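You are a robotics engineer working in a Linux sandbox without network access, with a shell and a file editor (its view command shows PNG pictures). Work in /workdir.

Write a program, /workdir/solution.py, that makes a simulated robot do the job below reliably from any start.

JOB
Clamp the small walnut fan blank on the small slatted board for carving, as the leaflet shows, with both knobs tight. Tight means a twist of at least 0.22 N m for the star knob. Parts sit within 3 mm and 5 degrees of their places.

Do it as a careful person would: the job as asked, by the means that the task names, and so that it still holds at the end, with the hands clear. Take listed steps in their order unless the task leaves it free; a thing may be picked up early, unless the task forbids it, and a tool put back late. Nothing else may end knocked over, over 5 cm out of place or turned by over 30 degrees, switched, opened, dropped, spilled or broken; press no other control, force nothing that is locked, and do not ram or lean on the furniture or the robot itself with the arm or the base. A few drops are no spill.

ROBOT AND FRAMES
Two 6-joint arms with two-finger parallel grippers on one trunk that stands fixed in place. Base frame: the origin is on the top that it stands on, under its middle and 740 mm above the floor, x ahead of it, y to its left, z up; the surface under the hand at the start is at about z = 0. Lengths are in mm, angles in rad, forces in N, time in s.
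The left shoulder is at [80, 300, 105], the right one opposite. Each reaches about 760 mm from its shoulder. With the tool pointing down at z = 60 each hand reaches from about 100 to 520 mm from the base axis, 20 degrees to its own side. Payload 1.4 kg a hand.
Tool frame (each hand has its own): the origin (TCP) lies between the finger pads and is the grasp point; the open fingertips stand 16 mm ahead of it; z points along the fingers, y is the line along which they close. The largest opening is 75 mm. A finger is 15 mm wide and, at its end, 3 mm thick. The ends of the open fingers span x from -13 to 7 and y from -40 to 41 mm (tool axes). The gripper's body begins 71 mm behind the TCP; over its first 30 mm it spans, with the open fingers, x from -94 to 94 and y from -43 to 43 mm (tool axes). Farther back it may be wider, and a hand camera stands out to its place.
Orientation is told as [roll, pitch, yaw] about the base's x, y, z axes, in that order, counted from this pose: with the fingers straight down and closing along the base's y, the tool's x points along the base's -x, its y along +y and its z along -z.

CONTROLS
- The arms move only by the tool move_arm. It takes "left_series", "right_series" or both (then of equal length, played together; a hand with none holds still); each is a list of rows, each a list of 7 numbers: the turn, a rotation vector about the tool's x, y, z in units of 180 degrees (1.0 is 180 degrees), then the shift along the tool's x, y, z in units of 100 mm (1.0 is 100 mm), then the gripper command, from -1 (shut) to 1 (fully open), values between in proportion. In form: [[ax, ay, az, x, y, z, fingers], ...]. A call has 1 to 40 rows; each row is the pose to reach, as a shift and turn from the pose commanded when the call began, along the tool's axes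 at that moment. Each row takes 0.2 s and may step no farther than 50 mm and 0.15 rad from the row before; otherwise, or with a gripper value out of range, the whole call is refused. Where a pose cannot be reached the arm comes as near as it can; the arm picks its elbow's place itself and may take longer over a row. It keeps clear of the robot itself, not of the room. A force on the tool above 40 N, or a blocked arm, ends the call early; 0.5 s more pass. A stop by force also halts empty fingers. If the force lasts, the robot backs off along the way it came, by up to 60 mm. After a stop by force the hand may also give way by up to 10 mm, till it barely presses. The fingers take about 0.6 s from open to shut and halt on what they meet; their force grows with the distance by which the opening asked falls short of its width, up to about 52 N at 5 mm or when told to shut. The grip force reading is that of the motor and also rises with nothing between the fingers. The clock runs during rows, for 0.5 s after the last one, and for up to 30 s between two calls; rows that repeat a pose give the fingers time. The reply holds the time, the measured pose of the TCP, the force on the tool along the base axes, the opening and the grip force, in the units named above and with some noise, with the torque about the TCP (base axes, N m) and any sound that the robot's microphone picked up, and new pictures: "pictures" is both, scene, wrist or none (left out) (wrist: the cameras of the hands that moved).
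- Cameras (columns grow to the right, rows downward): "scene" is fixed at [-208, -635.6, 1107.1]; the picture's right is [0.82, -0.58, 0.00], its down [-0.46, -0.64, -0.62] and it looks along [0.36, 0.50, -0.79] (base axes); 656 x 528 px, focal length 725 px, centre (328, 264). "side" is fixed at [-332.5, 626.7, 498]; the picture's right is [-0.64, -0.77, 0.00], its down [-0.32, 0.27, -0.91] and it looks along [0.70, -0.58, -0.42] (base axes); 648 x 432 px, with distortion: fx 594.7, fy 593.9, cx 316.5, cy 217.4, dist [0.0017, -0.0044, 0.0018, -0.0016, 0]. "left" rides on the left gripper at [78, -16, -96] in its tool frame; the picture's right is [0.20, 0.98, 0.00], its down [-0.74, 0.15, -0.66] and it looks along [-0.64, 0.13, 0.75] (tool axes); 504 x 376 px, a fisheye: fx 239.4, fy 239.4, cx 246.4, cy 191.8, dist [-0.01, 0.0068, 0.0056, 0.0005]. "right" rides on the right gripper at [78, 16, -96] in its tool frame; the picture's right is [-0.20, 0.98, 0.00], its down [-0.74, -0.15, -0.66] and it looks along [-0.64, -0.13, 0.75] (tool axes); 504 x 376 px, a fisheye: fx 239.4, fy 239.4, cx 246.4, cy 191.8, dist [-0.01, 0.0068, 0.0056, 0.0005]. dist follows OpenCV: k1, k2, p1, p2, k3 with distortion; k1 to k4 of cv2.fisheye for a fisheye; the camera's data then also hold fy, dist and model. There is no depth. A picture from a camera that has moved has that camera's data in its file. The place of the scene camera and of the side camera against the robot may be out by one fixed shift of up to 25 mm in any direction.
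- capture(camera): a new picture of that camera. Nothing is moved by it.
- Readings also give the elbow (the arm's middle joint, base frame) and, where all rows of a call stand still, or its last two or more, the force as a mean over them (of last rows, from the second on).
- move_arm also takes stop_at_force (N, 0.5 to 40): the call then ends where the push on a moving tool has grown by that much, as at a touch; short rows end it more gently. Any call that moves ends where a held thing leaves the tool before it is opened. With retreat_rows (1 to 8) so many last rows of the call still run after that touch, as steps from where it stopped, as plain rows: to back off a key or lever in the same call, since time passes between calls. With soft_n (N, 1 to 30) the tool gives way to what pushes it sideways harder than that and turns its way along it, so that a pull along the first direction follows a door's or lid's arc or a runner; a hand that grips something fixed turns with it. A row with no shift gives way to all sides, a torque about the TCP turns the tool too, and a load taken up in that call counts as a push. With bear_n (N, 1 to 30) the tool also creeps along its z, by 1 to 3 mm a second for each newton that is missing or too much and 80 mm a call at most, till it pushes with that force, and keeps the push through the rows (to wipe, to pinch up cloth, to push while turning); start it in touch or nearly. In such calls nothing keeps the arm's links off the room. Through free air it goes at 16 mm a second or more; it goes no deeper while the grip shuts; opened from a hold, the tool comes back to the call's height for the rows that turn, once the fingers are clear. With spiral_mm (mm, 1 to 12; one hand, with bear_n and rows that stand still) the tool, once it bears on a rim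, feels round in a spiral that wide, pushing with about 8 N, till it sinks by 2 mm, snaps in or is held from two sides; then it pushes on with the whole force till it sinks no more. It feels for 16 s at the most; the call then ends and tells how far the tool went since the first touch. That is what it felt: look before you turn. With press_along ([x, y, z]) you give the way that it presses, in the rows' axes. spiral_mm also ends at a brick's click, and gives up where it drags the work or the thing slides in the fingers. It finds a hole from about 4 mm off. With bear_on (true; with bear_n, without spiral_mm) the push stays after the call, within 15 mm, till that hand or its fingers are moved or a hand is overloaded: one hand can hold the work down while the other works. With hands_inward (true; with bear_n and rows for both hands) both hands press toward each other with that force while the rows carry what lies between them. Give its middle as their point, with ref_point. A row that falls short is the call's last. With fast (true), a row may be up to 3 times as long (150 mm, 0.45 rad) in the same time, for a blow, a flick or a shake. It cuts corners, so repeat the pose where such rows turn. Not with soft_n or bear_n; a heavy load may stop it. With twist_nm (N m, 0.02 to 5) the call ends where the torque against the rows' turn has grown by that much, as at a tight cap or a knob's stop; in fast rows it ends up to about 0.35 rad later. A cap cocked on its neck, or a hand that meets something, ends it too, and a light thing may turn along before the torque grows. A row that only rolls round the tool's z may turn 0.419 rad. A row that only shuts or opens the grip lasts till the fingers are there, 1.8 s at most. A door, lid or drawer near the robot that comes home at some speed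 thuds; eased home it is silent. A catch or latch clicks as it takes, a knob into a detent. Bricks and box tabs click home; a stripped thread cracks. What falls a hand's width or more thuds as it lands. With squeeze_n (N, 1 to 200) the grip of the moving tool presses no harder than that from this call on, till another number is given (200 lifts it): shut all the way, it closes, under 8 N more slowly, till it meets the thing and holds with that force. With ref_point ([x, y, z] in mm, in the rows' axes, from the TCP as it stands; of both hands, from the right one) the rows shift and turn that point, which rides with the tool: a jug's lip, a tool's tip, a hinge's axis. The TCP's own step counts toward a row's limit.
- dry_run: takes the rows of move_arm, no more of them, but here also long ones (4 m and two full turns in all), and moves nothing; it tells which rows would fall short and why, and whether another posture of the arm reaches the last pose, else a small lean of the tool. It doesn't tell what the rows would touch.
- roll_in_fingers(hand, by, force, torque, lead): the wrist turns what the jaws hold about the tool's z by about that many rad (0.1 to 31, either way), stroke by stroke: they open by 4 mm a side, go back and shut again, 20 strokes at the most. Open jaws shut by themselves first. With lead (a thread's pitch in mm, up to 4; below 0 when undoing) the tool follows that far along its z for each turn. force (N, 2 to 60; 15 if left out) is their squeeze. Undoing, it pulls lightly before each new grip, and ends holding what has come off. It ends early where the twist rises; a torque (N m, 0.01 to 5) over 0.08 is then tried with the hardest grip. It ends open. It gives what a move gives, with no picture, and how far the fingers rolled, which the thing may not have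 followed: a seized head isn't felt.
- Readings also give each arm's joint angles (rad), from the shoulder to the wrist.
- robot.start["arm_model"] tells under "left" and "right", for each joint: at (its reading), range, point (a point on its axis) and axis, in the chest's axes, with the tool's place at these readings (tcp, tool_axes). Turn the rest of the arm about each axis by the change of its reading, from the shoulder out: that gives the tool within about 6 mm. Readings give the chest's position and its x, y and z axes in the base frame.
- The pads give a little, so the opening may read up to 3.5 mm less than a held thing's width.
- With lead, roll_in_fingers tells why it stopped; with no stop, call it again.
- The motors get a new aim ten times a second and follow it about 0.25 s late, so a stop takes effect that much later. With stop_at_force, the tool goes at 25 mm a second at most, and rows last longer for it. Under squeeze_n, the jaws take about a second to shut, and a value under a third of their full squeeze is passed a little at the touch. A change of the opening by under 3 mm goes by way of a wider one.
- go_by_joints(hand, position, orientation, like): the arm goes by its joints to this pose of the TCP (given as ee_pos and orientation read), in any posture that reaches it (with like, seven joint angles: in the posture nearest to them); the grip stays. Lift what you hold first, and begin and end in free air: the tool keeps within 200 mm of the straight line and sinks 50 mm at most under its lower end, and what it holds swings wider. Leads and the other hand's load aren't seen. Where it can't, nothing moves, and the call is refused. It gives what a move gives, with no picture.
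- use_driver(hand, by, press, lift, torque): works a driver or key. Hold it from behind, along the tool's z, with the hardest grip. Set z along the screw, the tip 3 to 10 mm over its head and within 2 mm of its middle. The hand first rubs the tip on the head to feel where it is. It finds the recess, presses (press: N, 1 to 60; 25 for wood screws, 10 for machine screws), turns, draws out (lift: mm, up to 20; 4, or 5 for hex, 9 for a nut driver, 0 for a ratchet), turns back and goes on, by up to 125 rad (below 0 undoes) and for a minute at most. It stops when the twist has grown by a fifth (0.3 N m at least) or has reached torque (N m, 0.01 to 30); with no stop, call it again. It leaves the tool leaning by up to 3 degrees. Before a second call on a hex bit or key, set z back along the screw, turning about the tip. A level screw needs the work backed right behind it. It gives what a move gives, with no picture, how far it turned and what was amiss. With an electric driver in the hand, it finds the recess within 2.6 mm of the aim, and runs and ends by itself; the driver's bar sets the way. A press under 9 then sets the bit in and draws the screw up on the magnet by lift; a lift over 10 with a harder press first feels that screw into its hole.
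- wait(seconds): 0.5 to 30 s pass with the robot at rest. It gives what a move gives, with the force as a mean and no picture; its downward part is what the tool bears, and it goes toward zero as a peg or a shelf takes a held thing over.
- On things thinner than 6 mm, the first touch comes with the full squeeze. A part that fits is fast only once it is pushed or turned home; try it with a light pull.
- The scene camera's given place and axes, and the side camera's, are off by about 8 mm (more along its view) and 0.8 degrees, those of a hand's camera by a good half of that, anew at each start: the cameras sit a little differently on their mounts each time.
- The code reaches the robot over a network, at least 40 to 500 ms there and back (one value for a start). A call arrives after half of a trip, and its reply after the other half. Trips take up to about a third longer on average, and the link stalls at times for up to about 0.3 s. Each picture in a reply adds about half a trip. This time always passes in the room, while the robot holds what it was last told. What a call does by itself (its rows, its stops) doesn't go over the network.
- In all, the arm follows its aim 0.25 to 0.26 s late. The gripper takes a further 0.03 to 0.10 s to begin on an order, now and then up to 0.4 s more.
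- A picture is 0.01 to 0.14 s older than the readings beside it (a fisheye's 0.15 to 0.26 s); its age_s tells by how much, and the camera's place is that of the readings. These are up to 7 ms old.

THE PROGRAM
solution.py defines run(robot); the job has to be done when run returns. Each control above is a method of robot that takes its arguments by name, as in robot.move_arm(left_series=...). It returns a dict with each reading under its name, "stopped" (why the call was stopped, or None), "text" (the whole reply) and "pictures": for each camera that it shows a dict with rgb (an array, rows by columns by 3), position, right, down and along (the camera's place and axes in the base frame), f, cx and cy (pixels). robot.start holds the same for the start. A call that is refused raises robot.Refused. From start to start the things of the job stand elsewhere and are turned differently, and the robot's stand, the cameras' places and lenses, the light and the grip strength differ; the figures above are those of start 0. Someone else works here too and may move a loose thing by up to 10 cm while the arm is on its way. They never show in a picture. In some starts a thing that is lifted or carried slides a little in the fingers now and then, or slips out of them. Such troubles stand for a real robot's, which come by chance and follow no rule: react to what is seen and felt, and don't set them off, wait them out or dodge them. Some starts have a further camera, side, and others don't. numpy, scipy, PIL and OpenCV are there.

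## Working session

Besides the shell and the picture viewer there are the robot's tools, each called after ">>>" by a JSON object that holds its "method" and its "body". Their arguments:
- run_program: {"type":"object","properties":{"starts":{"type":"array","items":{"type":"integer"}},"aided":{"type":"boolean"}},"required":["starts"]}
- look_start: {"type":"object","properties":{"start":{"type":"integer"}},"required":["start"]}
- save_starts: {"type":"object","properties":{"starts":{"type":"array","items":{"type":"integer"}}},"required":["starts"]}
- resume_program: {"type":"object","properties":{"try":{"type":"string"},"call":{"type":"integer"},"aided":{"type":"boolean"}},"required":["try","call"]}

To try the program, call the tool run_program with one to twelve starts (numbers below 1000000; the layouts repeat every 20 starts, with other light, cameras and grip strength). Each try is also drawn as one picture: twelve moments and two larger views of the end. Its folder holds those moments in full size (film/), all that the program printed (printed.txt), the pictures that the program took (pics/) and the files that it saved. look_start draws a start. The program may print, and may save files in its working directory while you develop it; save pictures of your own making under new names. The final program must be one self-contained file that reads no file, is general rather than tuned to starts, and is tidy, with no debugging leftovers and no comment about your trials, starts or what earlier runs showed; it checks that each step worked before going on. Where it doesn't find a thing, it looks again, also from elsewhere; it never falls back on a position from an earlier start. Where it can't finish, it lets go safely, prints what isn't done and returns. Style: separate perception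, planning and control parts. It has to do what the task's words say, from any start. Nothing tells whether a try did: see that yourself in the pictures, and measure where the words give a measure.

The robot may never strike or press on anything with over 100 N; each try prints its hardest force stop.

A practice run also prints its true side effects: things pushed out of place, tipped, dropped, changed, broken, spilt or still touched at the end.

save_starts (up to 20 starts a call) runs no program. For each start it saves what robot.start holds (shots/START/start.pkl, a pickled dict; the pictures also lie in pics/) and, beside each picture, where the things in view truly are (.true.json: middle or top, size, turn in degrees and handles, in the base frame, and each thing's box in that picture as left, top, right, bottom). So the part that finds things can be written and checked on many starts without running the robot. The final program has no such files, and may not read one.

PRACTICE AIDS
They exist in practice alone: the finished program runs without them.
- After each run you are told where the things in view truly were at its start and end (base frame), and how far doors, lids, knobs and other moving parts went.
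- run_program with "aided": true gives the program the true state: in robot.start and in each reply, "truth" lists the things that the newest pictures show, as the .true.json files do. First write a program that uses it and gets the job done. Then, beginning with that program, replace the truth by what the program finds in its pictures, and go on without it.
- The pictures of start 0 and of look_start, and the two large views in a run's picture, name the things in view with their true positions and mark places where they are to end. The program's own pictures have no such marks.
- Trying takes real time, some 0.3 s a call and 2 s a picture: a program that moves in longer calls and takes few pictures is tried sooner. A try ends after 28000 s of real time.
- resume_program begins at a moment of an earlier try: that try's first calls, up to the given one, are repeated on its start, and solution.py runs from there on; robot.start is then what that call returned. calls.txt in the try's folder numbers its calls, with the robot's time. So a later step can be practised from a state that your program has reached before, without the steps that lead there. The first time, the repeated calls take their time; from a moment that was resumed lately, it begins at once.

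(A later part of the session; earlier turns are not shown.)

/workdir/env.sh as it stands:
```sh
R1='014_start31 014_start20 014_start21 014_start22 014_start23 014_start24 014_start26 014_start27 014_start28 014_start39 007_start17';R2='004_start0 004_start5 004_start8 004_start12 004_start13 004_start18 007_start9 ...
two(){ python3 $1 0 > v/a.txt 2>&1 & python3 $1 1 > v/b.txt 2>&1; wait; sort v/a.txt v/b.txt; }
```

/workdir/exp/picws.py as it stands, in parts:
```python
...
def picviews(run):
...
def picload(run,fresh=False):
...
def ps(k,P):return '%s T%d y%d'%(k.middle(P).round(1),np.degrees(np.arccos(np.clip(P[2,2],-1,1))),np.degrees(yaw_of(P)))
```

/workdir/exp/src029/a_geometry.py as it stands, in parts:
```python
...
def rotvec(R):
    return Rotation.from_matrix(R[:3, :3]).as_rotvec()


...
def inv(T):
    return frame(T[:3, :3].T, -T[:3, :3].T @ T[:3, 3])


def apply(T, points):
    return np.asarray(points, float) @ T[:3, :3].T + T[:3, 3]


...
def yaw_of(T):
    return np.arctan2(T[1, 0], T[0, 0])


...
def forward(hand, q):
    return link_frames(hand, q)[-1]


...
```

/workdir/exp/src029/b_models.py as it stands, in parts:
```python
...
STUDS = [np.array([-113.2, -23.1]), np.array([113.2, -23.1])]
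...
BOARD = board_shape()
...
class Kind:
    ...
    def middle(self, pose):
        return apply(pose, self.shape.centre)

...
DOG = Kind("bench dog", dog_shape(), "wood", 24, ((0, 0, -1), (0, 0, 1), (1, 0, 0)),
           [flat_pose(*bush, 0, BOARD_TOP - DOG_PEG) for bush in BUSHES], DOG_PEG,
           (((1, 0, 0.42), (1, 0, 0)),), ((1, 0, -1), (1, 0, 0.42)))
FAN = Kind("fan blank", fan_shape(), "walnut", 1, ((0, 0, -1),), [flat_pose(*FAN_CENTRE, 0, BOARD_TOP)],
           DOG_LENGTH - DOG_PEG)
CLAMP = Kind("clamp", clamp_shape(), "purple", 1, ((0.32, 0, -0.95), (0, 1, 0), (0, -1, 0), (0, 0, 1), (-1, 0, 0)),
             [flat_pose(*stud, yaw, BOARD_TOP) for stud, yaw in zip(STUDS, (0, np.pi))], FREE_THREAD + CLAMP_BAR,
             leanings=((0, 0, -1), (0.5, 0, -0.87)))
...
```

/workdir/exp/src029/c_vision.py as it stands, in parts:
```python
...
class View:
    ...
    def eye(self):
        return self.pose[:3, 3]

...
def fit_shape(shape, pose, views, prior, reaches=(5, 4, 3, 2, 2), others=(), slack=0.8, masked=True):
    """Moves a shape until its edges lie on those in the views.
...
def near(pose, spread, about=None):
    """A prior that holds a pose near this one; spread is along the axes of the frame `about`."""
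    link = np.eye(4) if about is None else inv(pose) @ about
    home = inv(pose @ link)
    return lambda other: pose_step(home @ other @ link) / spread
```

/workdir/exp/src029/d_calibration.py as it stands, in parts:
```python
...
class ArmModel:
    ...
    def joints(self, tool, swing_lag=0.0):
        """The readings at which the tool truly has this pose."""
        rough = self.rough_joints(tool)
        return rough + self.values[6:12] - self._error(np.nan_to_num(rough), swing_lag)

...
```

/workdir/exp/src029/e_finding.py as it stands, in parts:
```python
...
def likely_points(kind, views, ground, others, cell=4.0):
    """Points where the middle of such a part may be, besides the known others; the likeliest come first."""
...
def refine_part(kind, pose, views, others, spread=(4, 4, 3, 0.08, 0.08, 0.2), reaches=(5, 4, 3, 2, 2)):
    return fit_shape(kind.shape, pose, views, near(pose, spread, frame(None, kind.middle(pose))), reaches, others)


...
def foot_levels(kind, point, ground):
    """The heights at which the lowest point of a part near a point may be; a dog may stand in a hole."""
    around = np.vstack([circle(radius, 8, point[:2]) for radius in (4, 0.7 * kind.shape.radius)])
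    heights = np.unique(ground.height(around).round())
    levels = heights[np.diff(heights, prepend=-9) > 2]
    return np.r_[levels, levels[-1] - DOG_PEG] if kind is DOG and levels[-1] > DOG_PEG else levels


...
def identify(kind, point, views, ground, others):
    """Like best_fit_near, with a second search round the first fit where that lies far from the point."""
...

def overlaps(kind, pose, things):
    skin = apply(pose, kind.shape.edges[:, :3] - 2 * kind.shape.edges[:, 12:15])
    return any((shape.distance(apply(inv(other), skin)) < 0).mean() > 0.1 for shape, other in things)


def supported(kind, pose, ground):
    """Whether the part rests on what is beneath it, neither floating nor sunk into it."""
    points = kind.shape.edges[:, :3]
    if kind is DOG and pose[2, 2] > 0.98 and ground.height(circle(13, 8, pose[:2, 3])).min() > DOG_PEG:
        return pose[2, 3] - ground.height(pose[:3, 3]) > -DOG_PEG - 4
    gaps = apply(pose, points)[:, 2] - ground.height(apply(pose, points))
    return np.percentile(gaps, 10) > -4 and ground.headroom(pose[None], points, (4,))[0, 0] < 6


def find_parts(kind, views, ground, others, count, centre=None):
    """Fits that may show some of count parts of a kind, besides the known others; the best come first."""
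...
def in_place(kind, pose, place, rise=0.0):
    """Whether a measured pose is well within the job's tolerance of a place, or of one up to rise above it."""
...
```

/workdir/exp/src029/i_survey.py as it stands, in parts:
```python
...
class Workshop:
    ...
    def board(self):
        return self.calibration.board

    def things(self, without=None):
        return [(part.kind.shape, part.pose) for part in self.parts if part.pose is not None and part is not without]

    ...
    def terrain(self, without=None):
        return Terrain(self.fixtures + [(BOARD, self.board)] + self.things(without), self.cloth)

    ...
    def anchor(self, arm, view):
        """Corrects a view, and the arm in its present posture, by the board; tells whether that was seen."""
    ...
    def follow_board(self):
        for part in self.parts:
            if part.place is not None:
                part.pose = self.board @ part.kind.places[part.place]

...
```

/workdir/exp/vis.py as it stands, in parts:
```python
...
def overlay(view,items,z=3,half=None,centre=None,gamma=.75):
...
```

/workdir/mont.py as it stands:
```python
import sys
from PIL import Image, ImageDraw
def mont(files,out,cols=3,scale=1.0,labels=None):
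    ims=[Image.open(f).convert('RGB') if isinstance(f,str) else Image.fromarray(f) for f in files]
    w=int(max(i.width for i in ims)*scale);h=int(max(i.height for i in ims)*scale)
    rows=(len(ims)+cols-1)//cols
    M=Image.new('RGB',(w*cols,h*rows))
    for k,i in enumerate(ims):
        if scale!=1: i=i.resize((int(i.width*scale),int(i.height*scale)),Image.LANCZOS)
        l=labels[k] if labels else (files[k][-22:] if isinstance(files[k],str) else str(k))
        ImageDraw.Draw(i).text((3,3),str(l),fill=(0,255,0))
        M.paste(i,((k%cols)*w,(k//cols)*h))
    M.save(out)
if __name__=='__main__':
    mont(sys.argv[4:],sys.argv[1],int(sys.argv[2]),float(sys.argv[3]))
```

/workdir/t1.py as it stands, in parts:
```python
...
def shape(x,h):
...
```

```bash
cd /workdir && . ./env.sh && sed -n 285,332p src/b_models.py; cat > t59.py <<'EOF'
import sys;sys.path.insert(0,'exp')
from picws import *
from vis import overlay
w,V,S=picload('030_start513')
print(w.board[:2,3],np.degrees(yaw_of(w.board)))
for p in w.parts:
    if p.kind in (DOG,FAN):p.place=[q for q in w.parts if q.kind is p.kind].index(p)
w.follow_board()
by={v.i:v for v in V}
ims=[]
k=int(np.argmin([(w.board@p)[1,3] for p in CLAMP.places]));place=w.board@CLAMP.places[k]
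def rel(P):o=inv(place)@P;return 'shift %s rot %s'%((CLAMP.middle(o)-CLAMP.shape.centre).round(1),np.degrees(rotvec(o)).round(1))
for ids in ([256],[259,264,267],[273,276,280,283]):
    vs=[]
    for i in ids:
        a=w.arms['right'];a.trim=np.eye(4);ok=w.anchor(a,by[i]);vs.append(by[i]);print(i,ok)
    f=refine_part(CLAMP,place,vs,w.things(),(2,2,.7,.01,.01,.1) if len(vs)==1 else (3,3,3,.05,.05,.1))
    print(ids,'q%.2f'%f.quality,rel(f.pose),in_place(CLAMP,f.pose,place),'supported',supported(CLAMP,f.pose,w.terrain()),supported(CLAMP,place,w.terrain()),'overlaps',overlaps(CLAMP,f.pose,w.things()))
    ims+=[overlay(v,[(CLAMP.shape,f.pose),(BOARD,w.board)],2,100) for v in vs[:2]]
print([ (ps(CLAMP,f.pose),round(f.evidence,2)) for f in find_parts(CLAMP,vs,w.terrain(),w.things(),1,CLAMP.middle(place))])
print(likely_points(CLAMP,vs,w.terrain(),w.things())[:4],foot_levels(CLAMP,CLAMP.middle(place),w.terrain()))
f=identify(CLAMP,CLAMP.middle(place),vs,w.terrain(),w.things());print(f.quality,rel(f.pose),supported(CLAMP,f.pose,w.terrain()),overlaps(CLAMP,f.pose,w.things()))
mont(ims,'v/m.png',3)
EOF
python3 t59.py
```

```text
    down, it first meets the board's fittings at entry above its place. In each pair of
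    settlings, the part set down the first way tips a little and rests the second way.
    leanings are further downs in which other things may prop it up.
    """
    name: str
    shape: Shape
    material: str
    folds: int
    downs: tuple
    places: list
    entry: float
    settlings: tuple = ()
    leanings: tuple = ()

    def middle(self, pose):
        return apply(pose, self.shape.centre)

    @cached_property
    def spins(self):
        return np.array([flat_pose(0, 0, k * 2 * np.pi / self.folds) for k in range(self.folds)])

    @cached_property
    def tallest(self):
        return max(np.ptp(self.shape.vertices @ unit(down)) for down in self.downs)

    def resting(self, down):
        """The pose in which it lies that way down on the level z = 0, with its middle over the origin."""
        R = Rotation.align_vectors([-EZ], [down])[0].as_matrix()
        return frame(R, -np.r_[(R @ self.shape.centre)[:2], (self.shape.vertices @ R[2]).min()])

    def headings(self, down, count):
        """The resting pose at count headings, less those that look alike."""
        distinct = count if any(down[:2]) else max(count // self.folds, 1)
        return [flat_pose(0, 0, k * 2 * np.pi / count) @ self.resting(down) for k in range(distinct)]


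FREE_THREAD, THREAD_PITCH = STUD_TOP - BOARD_TOP - CLAMP_HEIGHT, 1.25
DOG = Kind("bench dog", dog_shape(), "wood", 24, ((0, 0, -1), (0, 0, 1), (1, 0, 0)),
           [flat_pose(*bush, 0, BOARD_TOP - DOG_PEG) for bush in BUSHES], DOG_PEG,
           (((1, 0, 0.42), (1, 0, 0)),), ((1, 0, -1), (1, 0, 0.42)))
FAN = Kind("fan blank", fan_shape(), "walnut", 1, ((0, 0, -1),), [flat_pose(*FAN_CENTRE, 0, BOARD_TOP)],
           DOG_LENGTH - DOG_PEG)
CLAMP = Kind("clamp", clamp_shape(), "purple", 1, ((0.32, 0, -0.95), (0, 1, 0), (0, -1, 0), (0, 0, 1), (-1, 0, 0)),
             [flat_pose(*stud, yaw, BOARD_TOP) for stud, yaw in zip(STUDS, (0, np.pi))], FREE_THREAD + CLAMP_BAR,
             leanings=((0, 0, -1), (0.5, 0, -0.87)))
KNOB = Kind("star knob", knob_shape(), "amber", 6, ((0, 0, -1), (0, 0, 1), (0, 0.88, -0.47), (0, 1, 0)),
            [flat_pose(*stud, 0, BOARD_TOP + CLAMP_HEIGHT) for stud in STUDS], FREE_THREAD,
            (((0, 0.3, -1), (0, 0, -1)), ((0, 1, 0.18), (0, 1, 0))))
[345.73  29.64] -88.5973342792396
256 False
[256] q0.65 shift [-1.1 -1.5  0.3] rot [ 0.1 -0.1 -6.8] False supported False True overlaps False
259 True
264 True
267 True
[259, 264, 267] q0.64 shift [-1.3 -1.6  0.2] rot [ 0.  -0.2 -6.9] False supported False True overlaps False
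273 True
276 True
280 True
283 True
[273, 276, 280, 283] q0.66 shift [-0.7 -1.7 -0.9] rot [ 0.4 -0.3 -7. ] False supported False True overlaps False
[]
[array([ 360., -276.,   16.]), array([ 324., -100.,   44.]), array([ 548., -184.,   16.]), array([ 524., -180.,   44.])] [27. 49. 68.]
0.5126879856034439 shift [-1.2 -1.5  0. ] rot [ -2.1  -0.4 173.2] False True
```

```bash
cd /workdir && . ./env.sh; sed -n 228,262p runs/030_start513/calls.txt | tr '\n' ';'; cat > t60.py <<'EOF'
import sys;sys.path.insert(0,'exp')
from picws import *
from vis import overlay
w,V,S=picload('030_start513')
for p in w.parts:
    if p.kind in (DOG,FAN):p.place=[q for q in w.parts if q.kind is p.kind].index(p)
w.follow_board()
by={v.i:v for v in V}
ims=[]
k=int(np.argmin([(w.board@p)[1,3] for p in CLAMP.places]));place=w.board@CLAMP.places[k]
for i in (242,245,256):
    v=by[i];v.opening=21.3 if i<256 else 40
    for sp,re in (((1.5,.004),(5,3,2,2)),((6,.03),(14,10,7,5,3,2,2))):
        f=fit_shape(BOARD,w.board,[v],near(w.board,np.repeat(sp,3),v.pose),re,w.things(),slack=.01)
        o=inv(w.board)@f.pose
        print(i,'q%.2f sup%.0f'%(f.quality,f.support),(apply(o,[*STUDS[k],60])-[*STUDS[k],60]).round(1),np.degrees(rotvec(o)).round(1))
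    print('tool yaw rel',np.degrees(yaw_of(inv(place)@v.tool)).round(1),(inv(place)@v.tool)[:3].round(2))
    ims.append(overlay(v,[(BOARD,w.board)],1.4))
for i in (232,237):ims.append(overlay(by[i],[],1.4))
mont(ims,'v/m.png',2)
EOF
python3 t60.py
```

```text
228 342.6 s move_arm;229 345.0 s move_arm;230 346.0 s wait;231 346.1 s capture;232 349.1 s move_arm;233 350.2 s wait;234 350.2 s capture;235 352.1 s move_arm;236 357.9 s move_arm;237 360.7 s move_arm;238 361.8 s wait;239 361.8 s capture;240 364.4 s move_arm;241 365.5 s wait;242 365.5 s capture;243 371.1 s move_arm;244 372.4 s move_arm;245 373.5 s wait;246 373.5 s capture;247 376.1 s move_arm;248 377.2 s wait;249 377.3 s capture;250 385.9 s move_arm;251 386.7 s go_by_joints;252 388.8 s move_arm;253 389.9 s wait;254 389.9 s capture;255 391.9 s move_arm;256 393.1 s wait;257 393.1 s capture;258 395.1 s move_arm;259 396.2 s wait;260 396.3 s capture;261 397.9 s move_arm;262 399.0 s wait;242 q0.78 sup57 [-0.7  0.1  0.4] [-0.1  0.  -0. ]
242 q0.83 sup52 [-10.8   0.7   0.8] [-0.6  0.2 -0. ]
tool yaw rel 179.8 [[ -0.99   0.     0.17 -28.08]
 [  0.     1.     0.     0.03]
 [ -0.17   0.    -0.99  70.2 ]]
245 q0.78 sup57 [-0.2  0.2  0.5] [-0.1 -0.   0. ]
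245 q0.81 sup51 [-10.7   0.7   0.8] [-0.6  0.3  0. ]
tool yaw rel 180.0 [[ -0.99  -0.     0.17 -27.44]
 [  0.     1.     0.01  -0.6 ]
 [ -0.17   0.01  -0.99  68.24]]
256 q0.74 sup47 [-0.1  0.1  0.3] [-0.1 -0.  -0. ]
256 q0.79 sup43 [-10.3   0.7   0.7] [-0.5  0.2 -0. ]
tool yaw rel -179.7 [[ -0.99  -0.     0.17 -26.03]
 [ -0.01   1.    -0.     0.33]
 [ -0.17  -0.    -0.99  69.57]]
```

View /workdir/v/m.png

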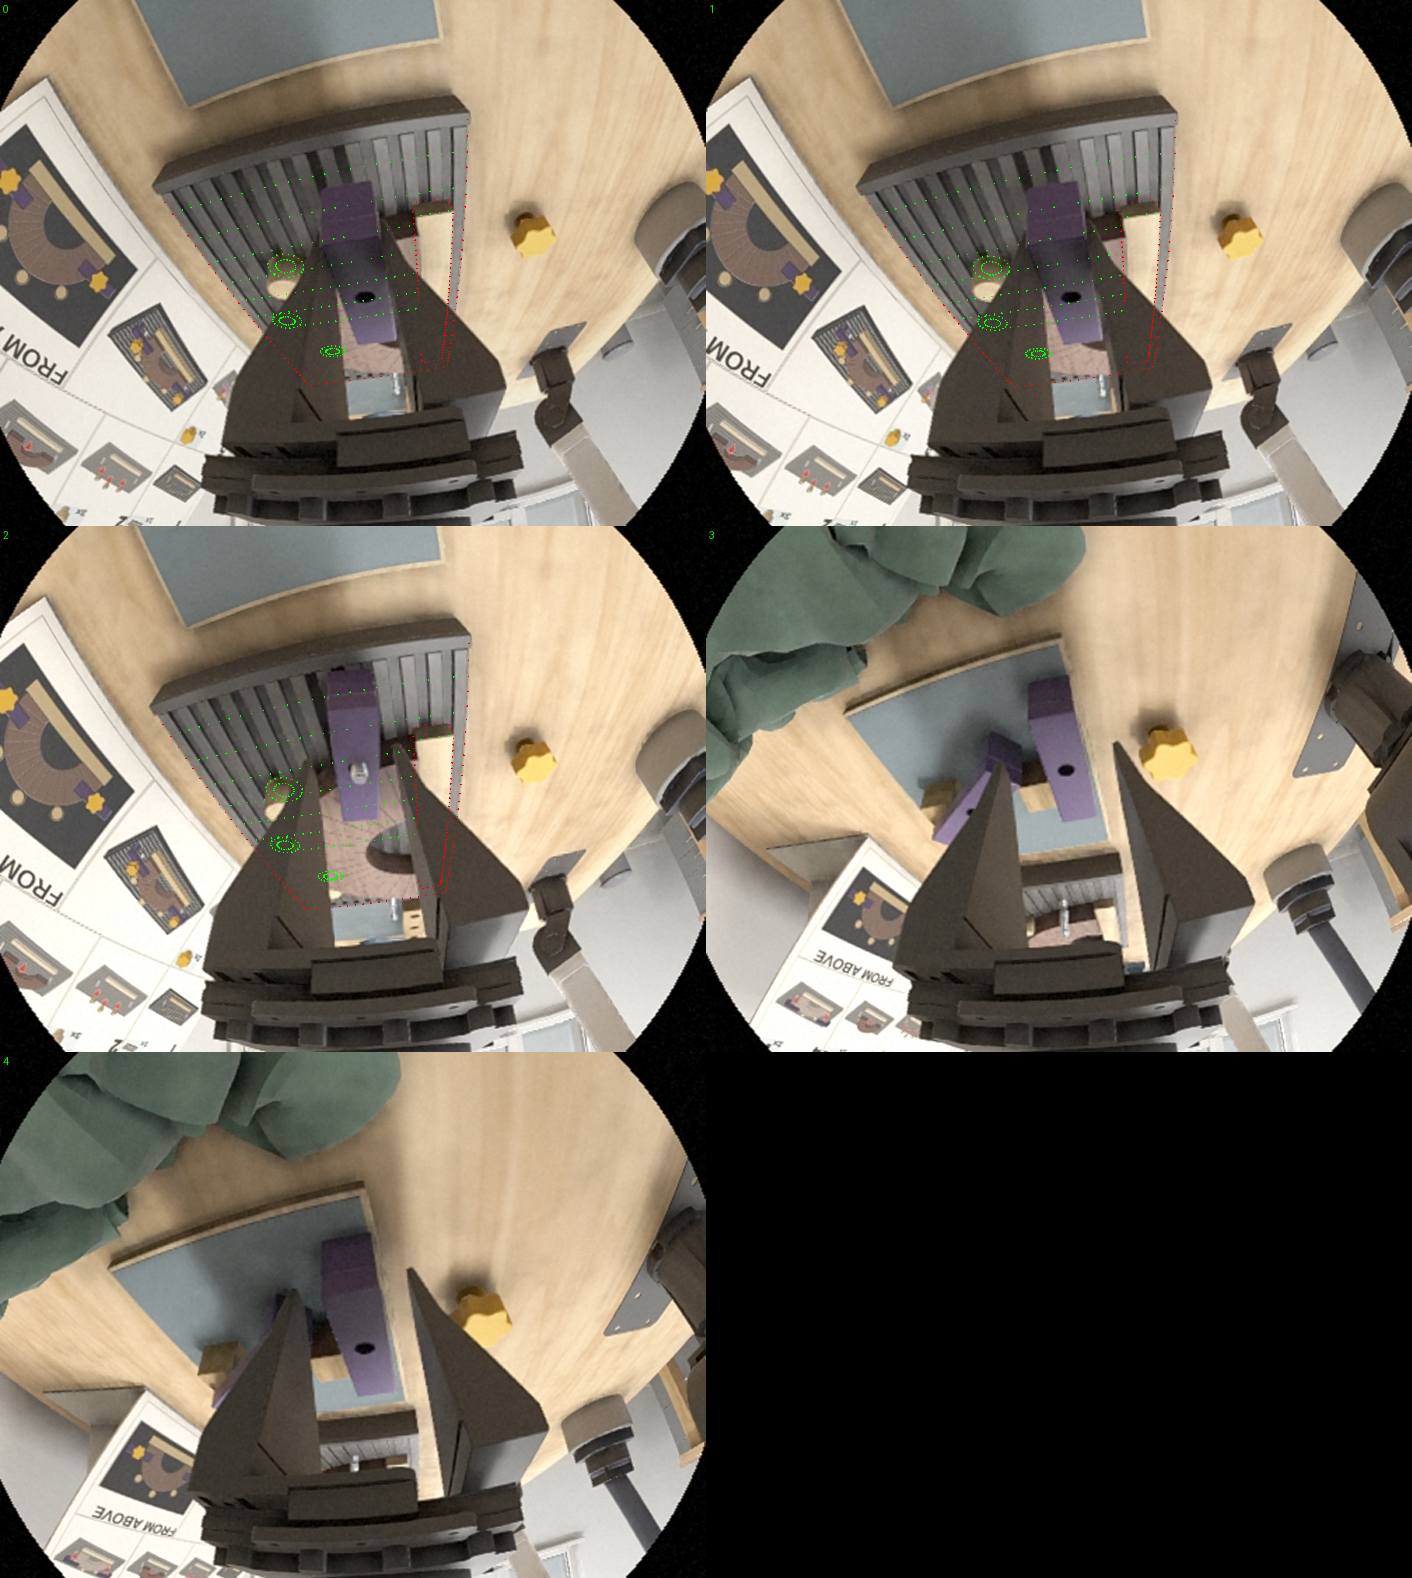

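```bash
cd /workdir; cat src/h_control.py; sed -n 1,175p src/g_grasps.py
```

```text
from g_grasps import *

# =============================================================================
# Control: moving one arm
# =============================================================================

JOINT_STICKING = np.array([0.007, 0.022, 0.026, 0.03, 0.01, 0.012])
MOST_TURN_A_CALL = 2.9


class Mishap(Exception):
    """A step did not go as planned; it may be tried again after a new look."""


def read_joints(reply, hand):
    return inverse(hand, tool_pose(reply[f"{hand}_ee_pos"], reply[f"{hand}_orientation"]))


def between(start, end, fractions):
    turn, shift = rotvec(end @ inv(start)), (end - start)[:3, 3]
    return [frame(rot(turn * k) @ start[:3, :3], start[:3, 3] + shift * k) for k in fractions]


def within_row_limits(start, end):
    step = pose_step(inv(start) @ end)
    count = int(max(np.linalg.norm(step[:3]) / 48, np.linalg.norm(step[3:]) / 0.145)) + 1
    return between(start, end, np.arange(1, count + 1) / count)


class Arm:
    """Drives one arm. aim is the pose last commanded, in the terms of the readings."""

    def __init__(self, robot, model):
        self.robot, self.model, self.hand = robot, model, model.hand
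        self.reply, self.joints, self.swing_lag = robot.start, read_joints(robot.start, model.hand), 0.0
        self.aim, self.aim_known = forward(self.hand, self.joints), False
        self.asked_opening = self.opening
        self.lead, self.trim = np.zeros(6), np.eye(4)

    @property
    def tool(self):
        return self.trim @ self.model.tool(self.joints, self.swing_lag)

    @property
    def opening(self):
        return self.reply[f"{self.hand}_gripper_width"]

    @property
    def twist(self):
        """The torque that resists a clockwise turn about the upright."""
        return self.reply[f"{self.hand}_moment"][2]

    def call(self, control, **arguments):
        """Calls one of the robot's controls, notes the readings and returns why it was stopped, if it was."""
        try:
            self.reply = control(**arguments)
        except self.robot.Refused as refusal:
            self.forget_aim()
            raise Mishap(str(refusal)) from refusal
        joints = read_joints(self.reply, self.hand)
        self.joints, self.swing_lag = joints, np.clip(self.swing_lag + (joints[0] - self.joints[0]) / 0.002, -1, 1)
        if self.reply["stopped"]:
            self.forget_aim()
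        elif any(key.startswith(f"{self.hand} hand out of reach") for key in self.reply):
            self.forget_aim()
            raise Mishap(f"the {self.hand} arm fell short")
        return self.reply["stopped"]

    def forget_aim(self):
        self.aim, self.aim_known = forward(self.hand, self.joints), False

    def rest(self):
        self.call(self.robot.wait, seconds=0.5)

    def joints_for(self, tool):
        return self.model.joints(inv(self.trim) @ tool, self.swing_lag)

    def aim_for(self, tool):
        joints = self.joints_for(tool)
        if joint_room(joints) < -0.03:
            raise Mishap(f"the {self.hand} arm does not reach")
        return forward(self.hand, np.clip(joints + self.lead, JOINT_LOW, JOINT_HIGH))

    def resettle(self, aim):
        """A short move in free air to an absolute aim, after which the aim is known again."""
        if self.call(self.robot.go_by_joints, hand=self.hand, position=aim[:3, 3].tolist(),
                     orientation=tool_angles(aim).tolist()):
            raise Mishap(self.reply["stopped"])
        self.aim, self.aim_known = aim, True

    def play(self, aims, opening=None, may_stop=False, **options):
        """Runs rows through the aims, and tells whether the call was stopped."""
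        if opening is not None:
            self.asked_opening = opening
        grip = float(np.clip(2 * self.asked_opening / FULL_OPENING - 1, -1, 1))
        path = [pose for start, end in zip([self.aim, *aims], aims) for pose in within_row_limits(start, end)]
        while path:
            steps = [pose_step(inv(self.aim) @ pose) for pose in path[:40]]
            steps = itertools.takewhile(lambda step: np.linalg.norm(step[3:]) < MOST_TURN_A_CALL, steps)
            rows = [[*(step[3:] / np.pi).tolist(), *(step[:3] / 100).tolist(), grip] for step in steps]
            self.aim, path = path[len(rows) - 1], path[len(rows):]
            if self.call(self.robot.move_arm, **{f"{self.hand}_series": rows}, **options):
                if may_stop:
                    return True
                raise Mishap(self.reply["stopped"])
        if np.linalg.norm((forward(self.hand, self.joints) - self.aim)[:3, 3]) > 45:
            self.forget_aim()
            raise Mishap(f"the {self.hand} hand is not where it was sent")
        return False

    def glide(self, aim, pace=20.0, **options):
        """A straight move to an aim, at no more than pace mm a row."""
        step = pose_step(inv(self.aim) @ aim)
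        rows = max(np.linalg.norm(step[:3]) / pace, np.linalg.norm(step[3:]) / 0.1)
        return self.play(between(self.aim, aim, eased(int(rows + min(rows, 2)) + 1)), **options)

    def move_to(self, tool, pace=20.0, **options):
        return self.glide(self.aim_for(tool), pace, **options)

    def steer(self, tool, pace=12.0):
        """Moves to a pose, learns by how much the joints fall short, and returns the miss."""
        self.move_to(tool, pace)
        self.lead = np.clip(self.lead + 0.6 * (self.joints_for(tool) - self.joints), -JOINT_STICKING, JOINT_STICKING)
        return (self.tool - tool)[:3, 3]

    def rise(self, height):
        """Goes straight up from where the hand is, as far as the arm allows."""
        here = forward(self.hand, self.joints)
        for lift in np.arange(height, 1, -4):
            if joint_room(inverse(self.hand, shifted(here, EZ * lift))) > -0.03:
                return self.glide(shifted(here, EZ * lift), 10)

    def rise_clear(self, terrain):
        """Goes up until the hand is above all that is near it."""
        headroom = terrain.headroom(self.tool[None], gripper_points(self.hand, round(self.opening)), (12,))[0, 0]
        self.rise(min(12 - headroom, 70))

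    def ease(self):
        """Stops pushing down."""
        self.glide(shifted(self.aim, EZ * max((forward(self.hand, self.joints) - self.aim)[2, 3] - 1.5, 0)))

    def follow(self, route, opening=None):
        """Moves along joint angles."""
        self.lead, self.trim = np.zeros(6), np.eye(4)
        if not self.aim_known:
            self.resettle(forward(self.hand, route[0]))
        poses = [forward(self.hand, q) for q in route]
        steps = np.array([pose_step(inv(a) @ b) for a, b in zip(poses, poses[1:])])
        effort = np.max([np.linalg.norm(steps[:, :3], axis=1) / 40, np.linalg.norm(steps[:, 3:], axis=1) / 0.13,
                         np.abs(np.diff(route, axis=0)).max(1) / 0.15], axis=0)
        marks = np.r_[0, np.cumsum(effort + 1e-9)]
        joints = np.array([np.interp(eased(int(marks[-1]) + 3) * marks[-1], marks, angles) for angles in np.transpose(route)])
        self.play([forward(self.hand, q) for q in joints.T], opening)

    def set_opening(self, opening, squeeze=200):
        self.play([self.aim], opening, may_stop=True, squeeze_n=squeeze)

    def photograph(self, bench):
        self.rest()
        picture = self.robot.capture(camera=self.hand)["pictures"][self.hand]
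        return View(self.hand, picture, self.joints, self.swing_lag, self.opening, bench)
from f_routes import *

# =============================================================================
# Planning: how to hold a part, and where to set it down for another hold
# =============================================================================

HOVER, FINGER_ROOM = 36.0, 50.0
REGRASP_COST = 4.0
PICK_GAPS, RELEASE_GAP = (22.0, 11.0, 9.0), 11.0
LOBE, STROKE_OPENING = np.pi / 3, 50.0


@dataclass
class Grasp:
    """The tool's pose in a part's frame; fitting tells whether the part can be fitted so."""
    tool: np.ndarray
    width: float
    cost: float
    fitting: bool


def pinches(kind, point, across, width, cost, fitting_lean, depths=(4, 9, 12), leans=range(-180, 180, 10), back=0):
    """Grasps that close on a point along one line, leaning (degrees) about that line."""
    straight = -EZ if abs(across[2]) < 0.5 else EY
    for sign, lean, depth in itertools.product((1, -1), leans, depths):
        y = sign * np.asarray(across, float)
        z = rot(y * np.radians(lean)) @ straight
        R = np.c_[np.cross(y, z), y, z]
        tool = frame(R, point - R @ [-back, 0, depth])
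        if kind.shape.distance(apply(tool, gripper_points("left", width + 5))).min() > 1:
            yield Grasp(tool, width, cost + 0.25 * max(depth - 9, 0) + 0.03 * depth, abs(lean) <= fitting_lean)


@cache
def grasps_of(kind):
    if kind is DOG:
        families = [pinches(kind, EZ * z, EY, 24, cost, 70) for z, cost in ((28, 0), (32, 0.5), (24, 0.7))]
        families += [pinches(kind, EZ * 7, EY, 13.5, 0.5, -1, (9, 12)), pinches(kind, EZ * 3, EY, 13.5, 2, -1, (12,)),
                     pinches(kind, EZ * DOG_LENGTH / 2, EZ, DOG_LENGTH, 1.5, -1, (7, 9), (0,))]
    elif kind is CLAMP:
        middle = CLAMP_HEIGHT - CLAMP_BAR / 2
        families = [pinches(kind, (x, 0, middle), EY, 22, abs(x) / 30, 60) for x in (-27, -13, 0, 15, 34)]
        families += [pinches(kind, (x, 0, middle - 4), EY, 22, 1.5, -1, (9, 12)) for x in (-24, 0, 25)]
        families += [pinches(kind, (x, y, middle), EZ, 12, 0.5 + abs(y) / 5, -1, (4, 9, 16) if y == 0 else (9,))
                     for x in (-8, 13, 34) for y in (-5, 0, 5)]
        families.append(pinches(kind, (-28, 0, CLAMP_HEIGHT / 2), EZ, 34, 1, -1, (9, 16)))
    elif kind is KNOB:
        star = EZ * (KNOB_HUB + KNOB_HEIGHT) / 2
        families = [pinches(kind, star, EY, 32, 0, 30), pinches(kind, star, EX, 36.6, 1, -1),
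                    pinches(kind, EZ * 5, EX, 18.2, 1, -1, (12,))]
    else:
        radii = at_height(circle(1, 36)[1:18], 0)
        families = [pinches(kind, r * (FAN_INNER + FAN_OUTER) / 2 + EZ * FAN_HEIGHT / 2, r, 58, 2 * r[0] ** 2, 40,
                            (10,), range(-40, 41, 10), 5) for r in radii]
    return list(itertools.chain(*families))


@cache
def grasp_tools(kind):
    """The tool's poses in the part's frame, by grasp and spin."""
    return kind.spins @ np.array([grasp.tool for grasp in grasps_of(kind)])[:, None]


def opening_for(grasp_width, gap):
    return min(grasp_width + gap, FULL_OPENING)


def rate_clearance(terrain, tools, points):
    """The cost of bringing the gripper's points so near to things; infinite where they touch."""
    costs = np.full(len(tools), np.inf)
    lowest = (tools[:, 2, :3] @ points[ConvexHull(points).vertices].T).min(1) + tools[:, 2, 3]
    for chunk in np.array_split(np.flatnonzero(lowest > 1.5), len(tools) // 500 + 1):
        tight, snug, wide = terrain.headroom(tools[chunk], points, (2, 6, 12))
        costs[chunk] = np.where(tight < 1.5, np.inf, 1 / tight.clip(1) + 1.2 * (snug < 1) + 0.4 * (wide < 1))
    return costs


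def hovering(kind, poses, tools):
    """Tool poses above those that grasp a part, with the fingertips clear of its top."""
    tops = (poses[..., 2, :3] @ kind.shape.vertices.T).max(-1) + poses[..., 2, 3]
    above = np.array(tools)
    above[..., 2, 3] = np.maximum(tools[..., 2, 3] + HOVER, tops + 26)
    return above


def rate_tools(arm, terrain, tools, hovers, openings):
    """The cost of coming straight down to each tool pose; infinite where that cannot be done."""
    shape, openings = tools.shape[:-2], np.broadcast_to(openings, tools.shape[:-2]).ravel()
    tools, hovers = tools.reshape(-1, 4, 4), hovers.reshape(-1, 4, 4)
    costs = np.full(len(tools), np.inf, np.float32)
    index = np.flatnonzero((tools[:, 2, 2] < -0.3) & (np.abs(tools[:, 2, 1]) < 0.55))
    index = index[joint_room(arm.rough_joints(tools[index])) > 0]
    for opening in np.unique(openings):
        same = index[openings[index] == opening]
        costs[same] = rate_clearance(terrain, tools[same], gripper_points(arm.hand, opening))
    clear = np.isfinite(costs)
    postures = [arm.joints(poses[clear]) for poses in (tools, hovers)]
    room = np.minimum(*map(joint_room, postures))
    body = np.minimum(*(arm_room(arm, terrain, np.nan_to_num(q), openings[clear]) for q in postures))
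    costs[clear] += (np.where((room > 0.02) & (body > -4), 0.03 / room.clip(0.02) + 10 * np.exp(-body / 12), np.inf)
                     + 1.5 * (1 + tools[clear, 2, 2]) + 3 * np.abs(tools[clear, 2, 1]))
    return costs.reshape(shape)


def rate_grasps(arm, terrain, kind, poses, gap):
    """Costs by pose of the part, grasp and spin."""
    openings = np.array([[opening_for(grasp.width, gap)] for grasp in grasps_of(kind)])
    costs = []
    for some in np.array_split(np.asarray(poses)[:, None, None], len(poses) // 10 + 1):
        tools = some @ grasp_tools(kind)
        costs.append(rate_tools(arm, terrain, tools, hovering(kind, some, tools), openings))
    return np.concatenate(costs)


def free_spots(terrain, kind, level, count):
    """A few points of one level, well spread, with room round them for a part and the hand."""
    grid = Terrain.GRID[::5, ::5].reshape(-1, 2)
    room = Terrain.CELL * ndimage.distance_transform_edt(abs(terrain.heights - level) < 1.5)[::5, ::5].ravel()
    reach = np.array([np.linalg.norm(grid - ARM_BASE[hand][:2], axis=1) for hand in HANDS])
    usable = ((room > min(kind.shape.radius + 10, 55)) & (grid[:, 0] > 135) & (np.abs(grid[:, 1]) < 350)
              & (abs(reach.min(0) - 290) < 130))
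    merit = np.where(usable, room.clip(0, 70) - 0.12 * reach.max(0) + 0.2 * grid[:, 0].clip(0, 200), -np.inf)
    spots = []
    while len(spots) < count and np.isfinite(merit.max()):
        spots.append(np.r_[grid[merit.argmax()], level])
        merit[np.linalg.norm(grid - spots[-1][:2], axis=1) < 70] = -np.inf
    return spots


def stopovers_for(terrain, kind):
    """Pairs of poses: one in which the part may be set down, and the one in which it then rests."""
    spots = free_spots(terrain, kind, 0, 6) + free_spots(terrain, kind, TRAY_TOP, 2)
    pairs = np.array([frame(None, spot) @ pair for spot in spots
                      for put, rest in (*zip(kind.downs, kind.downs), *kind.settlings)
                      for pair in zip(kind.headings(put, 12), itertools.cycle(kind.headings(rest, 12)))])
    pairs = pairs.reshape(-1, 2, 4, 4)
    return pairs[terrain.headroom(pairs[:, 0], kind.shape.edges[:, :3], (10,))[0] > -1.5]


@dataclass
class Transfer:
    """One pick and place. start and end are poses of the part, spun to suit the grasp.

    goal numbers the goal at which it ends, and is None for a stopover. cramped tells, from 0
    to 2, how little room the fingers have round the part.
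    """
    hand: str
    grasp: Grasp
    opening: float
    start: np.ndarray
    end: np.ndarray
    goal: int
    cost: float
    cramped: int


class TransferPlanner:
    """Finds the cheapest chain of picks and places that brings a part to one of its goals.

    Picks that resemble one of the shunned tool poses cost more.
    """

    def __init__(self, arms, terrain, kind, pose, goals, shunned=()):
        self.arms, self.terrain, self.kind, self.grasps = arms, terrain, kind, grasps_of(kind)
        self.pose, self.goals, self.ends = pose, goals, list(goals)
        self.holding = np.array([grasp.cost for grasp in self.grasps])
        # As a last resort, the tapered fingers are slipped into gaps that are barely wide enough.
        shaved = Terrain(heights=ndimage.grey_erosion(terrain.heights, 3))
        self.picking = np.concatenate([self._rate(ground, [pose], gap) + cost for ground, gap, cost
                                       in zip((terrain, terrain, shaved), PICK_GAPS, (0, 1, 9))])
        tools = pose @ grasp_tools(kind)
        for tool in shunned:
            self.picking += 2 * (np.abs(tools[..., :3, 1] @ tool[:3, 1]) > 0.9) + (tools[..., :3, 2] @ tool[:3, 2] > 0.97)
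        self.placing = self._rate(terrain, goals, RELEASE_GAP)
        self.placing[:, :, [not grasp.fitting for grasp in self.grasps]] = np.inf
```

```bash
cd /workdir && sed -n 175,249p src/g_grasps.py; . ./env.sh; cat > t61.py <<'EOF'
import sys;sys.path.insert(0,'exp')
from picws import *
st,V=picviews('030_start513')
for v in V:
    if 470<v.i<900:
        T=forward(v.hand,v.joints);print(v.i,v.hand[0],*T[:3,3].round().astype(int),'|',*np.round(v.joints[3:],1),end=' ;  ')
EOF
python3 t61.py; grep -n "go_by" runs/030_start513/calls.txt | cut -d: -f2 | tr '\n' ';'
```

```text
        self.placing[:, :, [not grasp.fitting for grasp in self.grasps]] = np.inf
        if kind is KNOB:
            free = np.isfinite(self.placing)
            self.placing += (3 - (free & np.roll(free, 1, 3)).sum(3, keepdims=True)).clip(0)

    def _rate(self, terrain, poses, gap):
        """Costs by pose, hand, grasp and spin."""
        return np.stack([rate_grasps(self.arms[hand], terrain, self.kind, poses, gap) for hand in HANDS], 1)

    def add_stopovers(self):
        stopovers = stopovers_for(self.terrain, self.kind)
        if not len(stopovers):
            return
        poses, index = np.unique(np.concatenate(stopovers), axis=0, return_inverse=True)
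        costs, (put, rest) = self._rate(self.terrain, poses, PICK_GAPS[0]), index.reshape(-1, 2).T
        finishing, putting, taking = self.placing.min((0, 3)), costs.min(3)[put], costs.min(3)[rest]
        wobbliness = (poses[rest, 2] @ [*self.kind.shape.centre, 1] - 28).clip(0) / 5 + 0.7 * (put != rest)
        onward = np.full(len(put), np.inf)
        for _ in range(4):
            held = np.minimum(finishing, (putting + onward[:, None, None]).min(0)) + self.holding
            onward = REGRASP_COST + wobbliness + (taking + held).min((1, 2))
        self.ends += list(poses[put])
        self.placing = np.concatenate([self.placing, costs[put] + onward[:, None, None, None]])

    def first_transfer(self):
        totals = self.picking.min((0, 3)) + self.holding + self.placing.min((0, 3))
        hand, grasp = np.unravel_index(totals.argmin(), totals.shape)
        (gap, first), (end, last) = (divmod(costs[:, hand, grasp].argmin(), self.kind.folds)
                                     for costs in (self.picking, self.placing))
        return Transfer(HANDS[hand], self.grasps[grasp], opening_for(self.grasps[grasp].width, PICK_GAPS[gap]),
                        self.pose @ self.kind.spins[first], self.ends[end] @ self.kind.spins[last],
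                        end if end < len(self.goals) else None, totals.min(), gap)


def plan_transfer(planners):
    """The key of the planner with the cheapest chain, and the first transfer of that chain."""
    if min(planner.first_transfer().cost for planner in planners.values()) > REGRASP_COST + 1.5:
        for planner in planners.values():
            planner.add_stopovers()
    return min(((key, planner.first_transfer()) for key, planner in planners.items()), key=lambda pair: pair[1].cost)


def plan_clearing(arms, terrain, kind, pose, point):
    """The transfer that sets a part down well away from a point; None if there is none."""
    ends = [end for end, _ in stopovers_for(terrain, kind) if kind.shape.distance(apply(inv(end), point)) > FINGER_ROOM]
    transfer = TransferPlanner(arms, terrain, kind, pose, ends).first_transfer() if ends else None
    return replace(transfer, goal=None) if transfer and np.isfinite(transfer.cost) else None


def widest_stroke(arm, terrain, knob, tool):
    """The least and greatest turn of a knob's pose between which a tool fixed in its frame is free."""
    turns = np.radians(np.arange(-360, 360, 5))
    tools = knob @ np.array([flat_pose(0, 0, turn) for turn in turns]) @ tool
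    runs, count = ndimage.label(np.isfinite(rate_tools(arm, terrain, tools, hovering(KNOB, knob, tools), STROKE_OPENING)))
    widest = turns[runs == 1 + np.bincount(runs)[1:].argmax()] if count else np.zeros(1)
    return widest[0], widest[-1]


@dataclass
class Stroke:
    """The hand grips the knob at the turn `last + span` from its seat's heading and turns it to `last`."""
    hand: str
    grasp: Grasp
    last: float
    span: float


def plan_stroke(arms, terrain, seat):
    """The hand and grasp that turn a knob farthest at a time."""
    strokes = []
    for hand, grasp in itertools.product(HANDS, grasps_of(KNOB)):
        if grasp.fitting:
            last, first = widest_stroke(arms[hand], terrain, seat, grasp.tool)
            strokes.append(Stroke(hand, grasp, last, (first - last + 1e-6) // LOBE * LOBE))
    return max(strokes, key=lambda stroke: stroke.span * (1 - 0.7 * abs(stroke.grasp.tool[2, 0])) - stroke.grasp.cost)
471 r 321 -90 95 | 1.0 -0.3 -0.9 ;  538 r 322 -92 95 | 1.1 -0.3 -0.9 ;  541 r 322 -93 101 | 0.8 -0.7 -1.0 ;  556 r 333 -282 84 | 0.3 -0.9 -0.7 ;  566 r 309 -259 114 | 1.0 0.4 -2.0 ;  569 r 332 -235 117 | 1.4 0.5 -1.1 ;  572 r 357 -288 124 | 1.4 -0.2 0.4 ;  575 r 336 -315 113 | 1.1 -0.5 1.7 ;  580 r 338 -281 76 | 0.8 -0.4 -0.7 ;  585 r 337 -279 39 | 0.6 -0.4 -0.7 ;  590 r 322 -96 94 | 0.9 -0.4 -0.9 ;  593 r 322 -94 92 | 0.9 -0.4 -0.9 ;  662 r 323 -95 91 | 0.9 -0.5 -0.9 ;  665 r 322 -91 96 | 0.6 -0.9 -1.0 ;  681 r 334 -281 77 | 0.3 -1.0 -0.8 ;  690 r 306 -261 115 | 1.0 0.4 -2.0 ;  693 r 329 -237 114 | 1.4 0.5 -1.1 ;  696 r 353 -291 125 | 1.5 -0.2 0.4 ;  699 r 321 -313 112 | 1.0 -0.5 2.0 ;  704 r 340 -283 78 | 0.8 -0.4 -0.7 ;  709 r 338 -281 42 | 0.6 -0.4 -0.7 ;  714 r 322 -96 96 | 0.9 -0.4 -0.9 ;  717 r 321 -94 94 | 0.9 -0.4 -0.9 ;  789 r 323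 -94 98 | 1.0 -0.5 -0.9 ;  792 r 323 -91 91 | 0.8 -0.8 -1.0 ;  807 r 321 -95 90 | 0.8 -0.8 -1.0 ;  810 r 323 -92 88 | 0.7 -0.9 -1.0 ;  825 r 337 -279 69 | 0.4 -0.9 -0.8 ;  835 r 284 -314 137 | 1.0 -0.1 -1.7 ;  838 r 334 -238 113 | 1.3 0.5 -1.1 ;  841 r 358 -292 128 | 1.5 -0.2 0.4 ;  844 r 323 -313 114 | 1.0 -0.5 2.0 ;  849 r 339 -281 75 | 0.7 -0.6 -0.8 ;  854 r 342 -279 40 | 0.5 -0.6 -0.8 ;  859 r 322 -94 96 | 0.8 -0.6 -0.9 ;  862 r 324 -94 98 | 0.7 -0.9 -1.0 ;  876 r 320 -98 97 | 0.8 -0.9 -1.1 ;  879 r 325 -95 94 | 0.6 -1.0 -1.1 ;  893 r 321 -94 95 | 0.6 -1.0 -1.0 ;  896 r 322 -93 87 | 0.6 -1.0 -1.0 ;  1 0.8 s go_by_joints;3 4.1 s go_by_joints;198 303.5 s go_by_joints;251 386.7 s go_by_joints;310 470.3 s go_by_joints;325 500.5 s go_by_joints;339 527.2 s go_by_joints;353 554.1 s go_by_joints;368 583.7 s go_by_joints;383 614.0 s go_by_joints;398 642.6 s go_by_joints;506 769.1 s go_by_joints;627 917.3 s go_by_joints;768 1086.7 s go_by_joints;853 1194.6 s go_by_joints;
```

```bash
cd /workdir && sed -n 478,512p runs/030_start513/calls.txt | cut -d' ' -f1,2,4- | tr '\n' ';'; echo; sed -n 600,632p runs/030_start513/calls.txt | cut -d' ' -f1,2,4-| tr '\n' ';';  P=runs/030_start513/pics; python3 mont.py v/m.png 3 0.8 $P/471_right.png $P/538_right.png $P/541_right.png $P/556_right.png $P/566_right.png $P/681_right.png
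```

```text
478 739.5 move_arm;479 740.4 move_arm;480 741.2 move_arm;481 741.9 move_arm;482 742.7 move_arm;483 743.5 move_arm;484 744.4 move_arm;485 745.2 move_arm;486 746.0 move_arm;487 748.1 move_arm;488 750.1 move_arm;489 751.3 move_arm;490 752.4 wait;491 752.4 capture;492 754.6 move_arm;493 755.7 wait;494 755.7 capture;495 757.5 move_arm;496 758.3 move_arm;497 759.3 move_arm;498 760.1 move_arm;499 761.1 move_arm;500 762.0 move_arm;501 762.8 move_arm;502 763.6 move_arm;503 764.5 move_arm;504 766.7 move_arm;505 768.3 move_arm;506 769.1 go_by_joints;507 771.9 move_arm;508 773.0 wait;509 773.0 capture;510 775.0 move_arm;511 776.2 move_arm;512 777.3 move_arm;
600 888.2 move_arm;601 889.2 move_arm;602 890.0 move_arm;603 890.7 move_arm;604 891.5 move_arm;605 892.5 move_arm;606 893.2 move_arm;607 894.1 move_arm;608 896.3 move_arm;609 898.2 move_arm;610 899.6 move_arm;611 900.7 wait;612 900.7 capture;613 902.9 move_arm;614 904.0 wait;615 904.0 capture;616 905.7 move_arm;617 906.6 move_arm;618 907.6 move_arm;619 908.5 move_arm;620 909.5 move_arm;621 910.5 move_arm;622 911.2 move_arm;623 912.0 move_arm;624 912.8 move_arm;625 915.0 move_arm;626 916.5 move_arm;627 917.3 go_by_joints;628 920.1 move_arm;629 921.2 wait;630 921.2 capture;631 923.4 move_arm;632 924.6 move_arm;
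```

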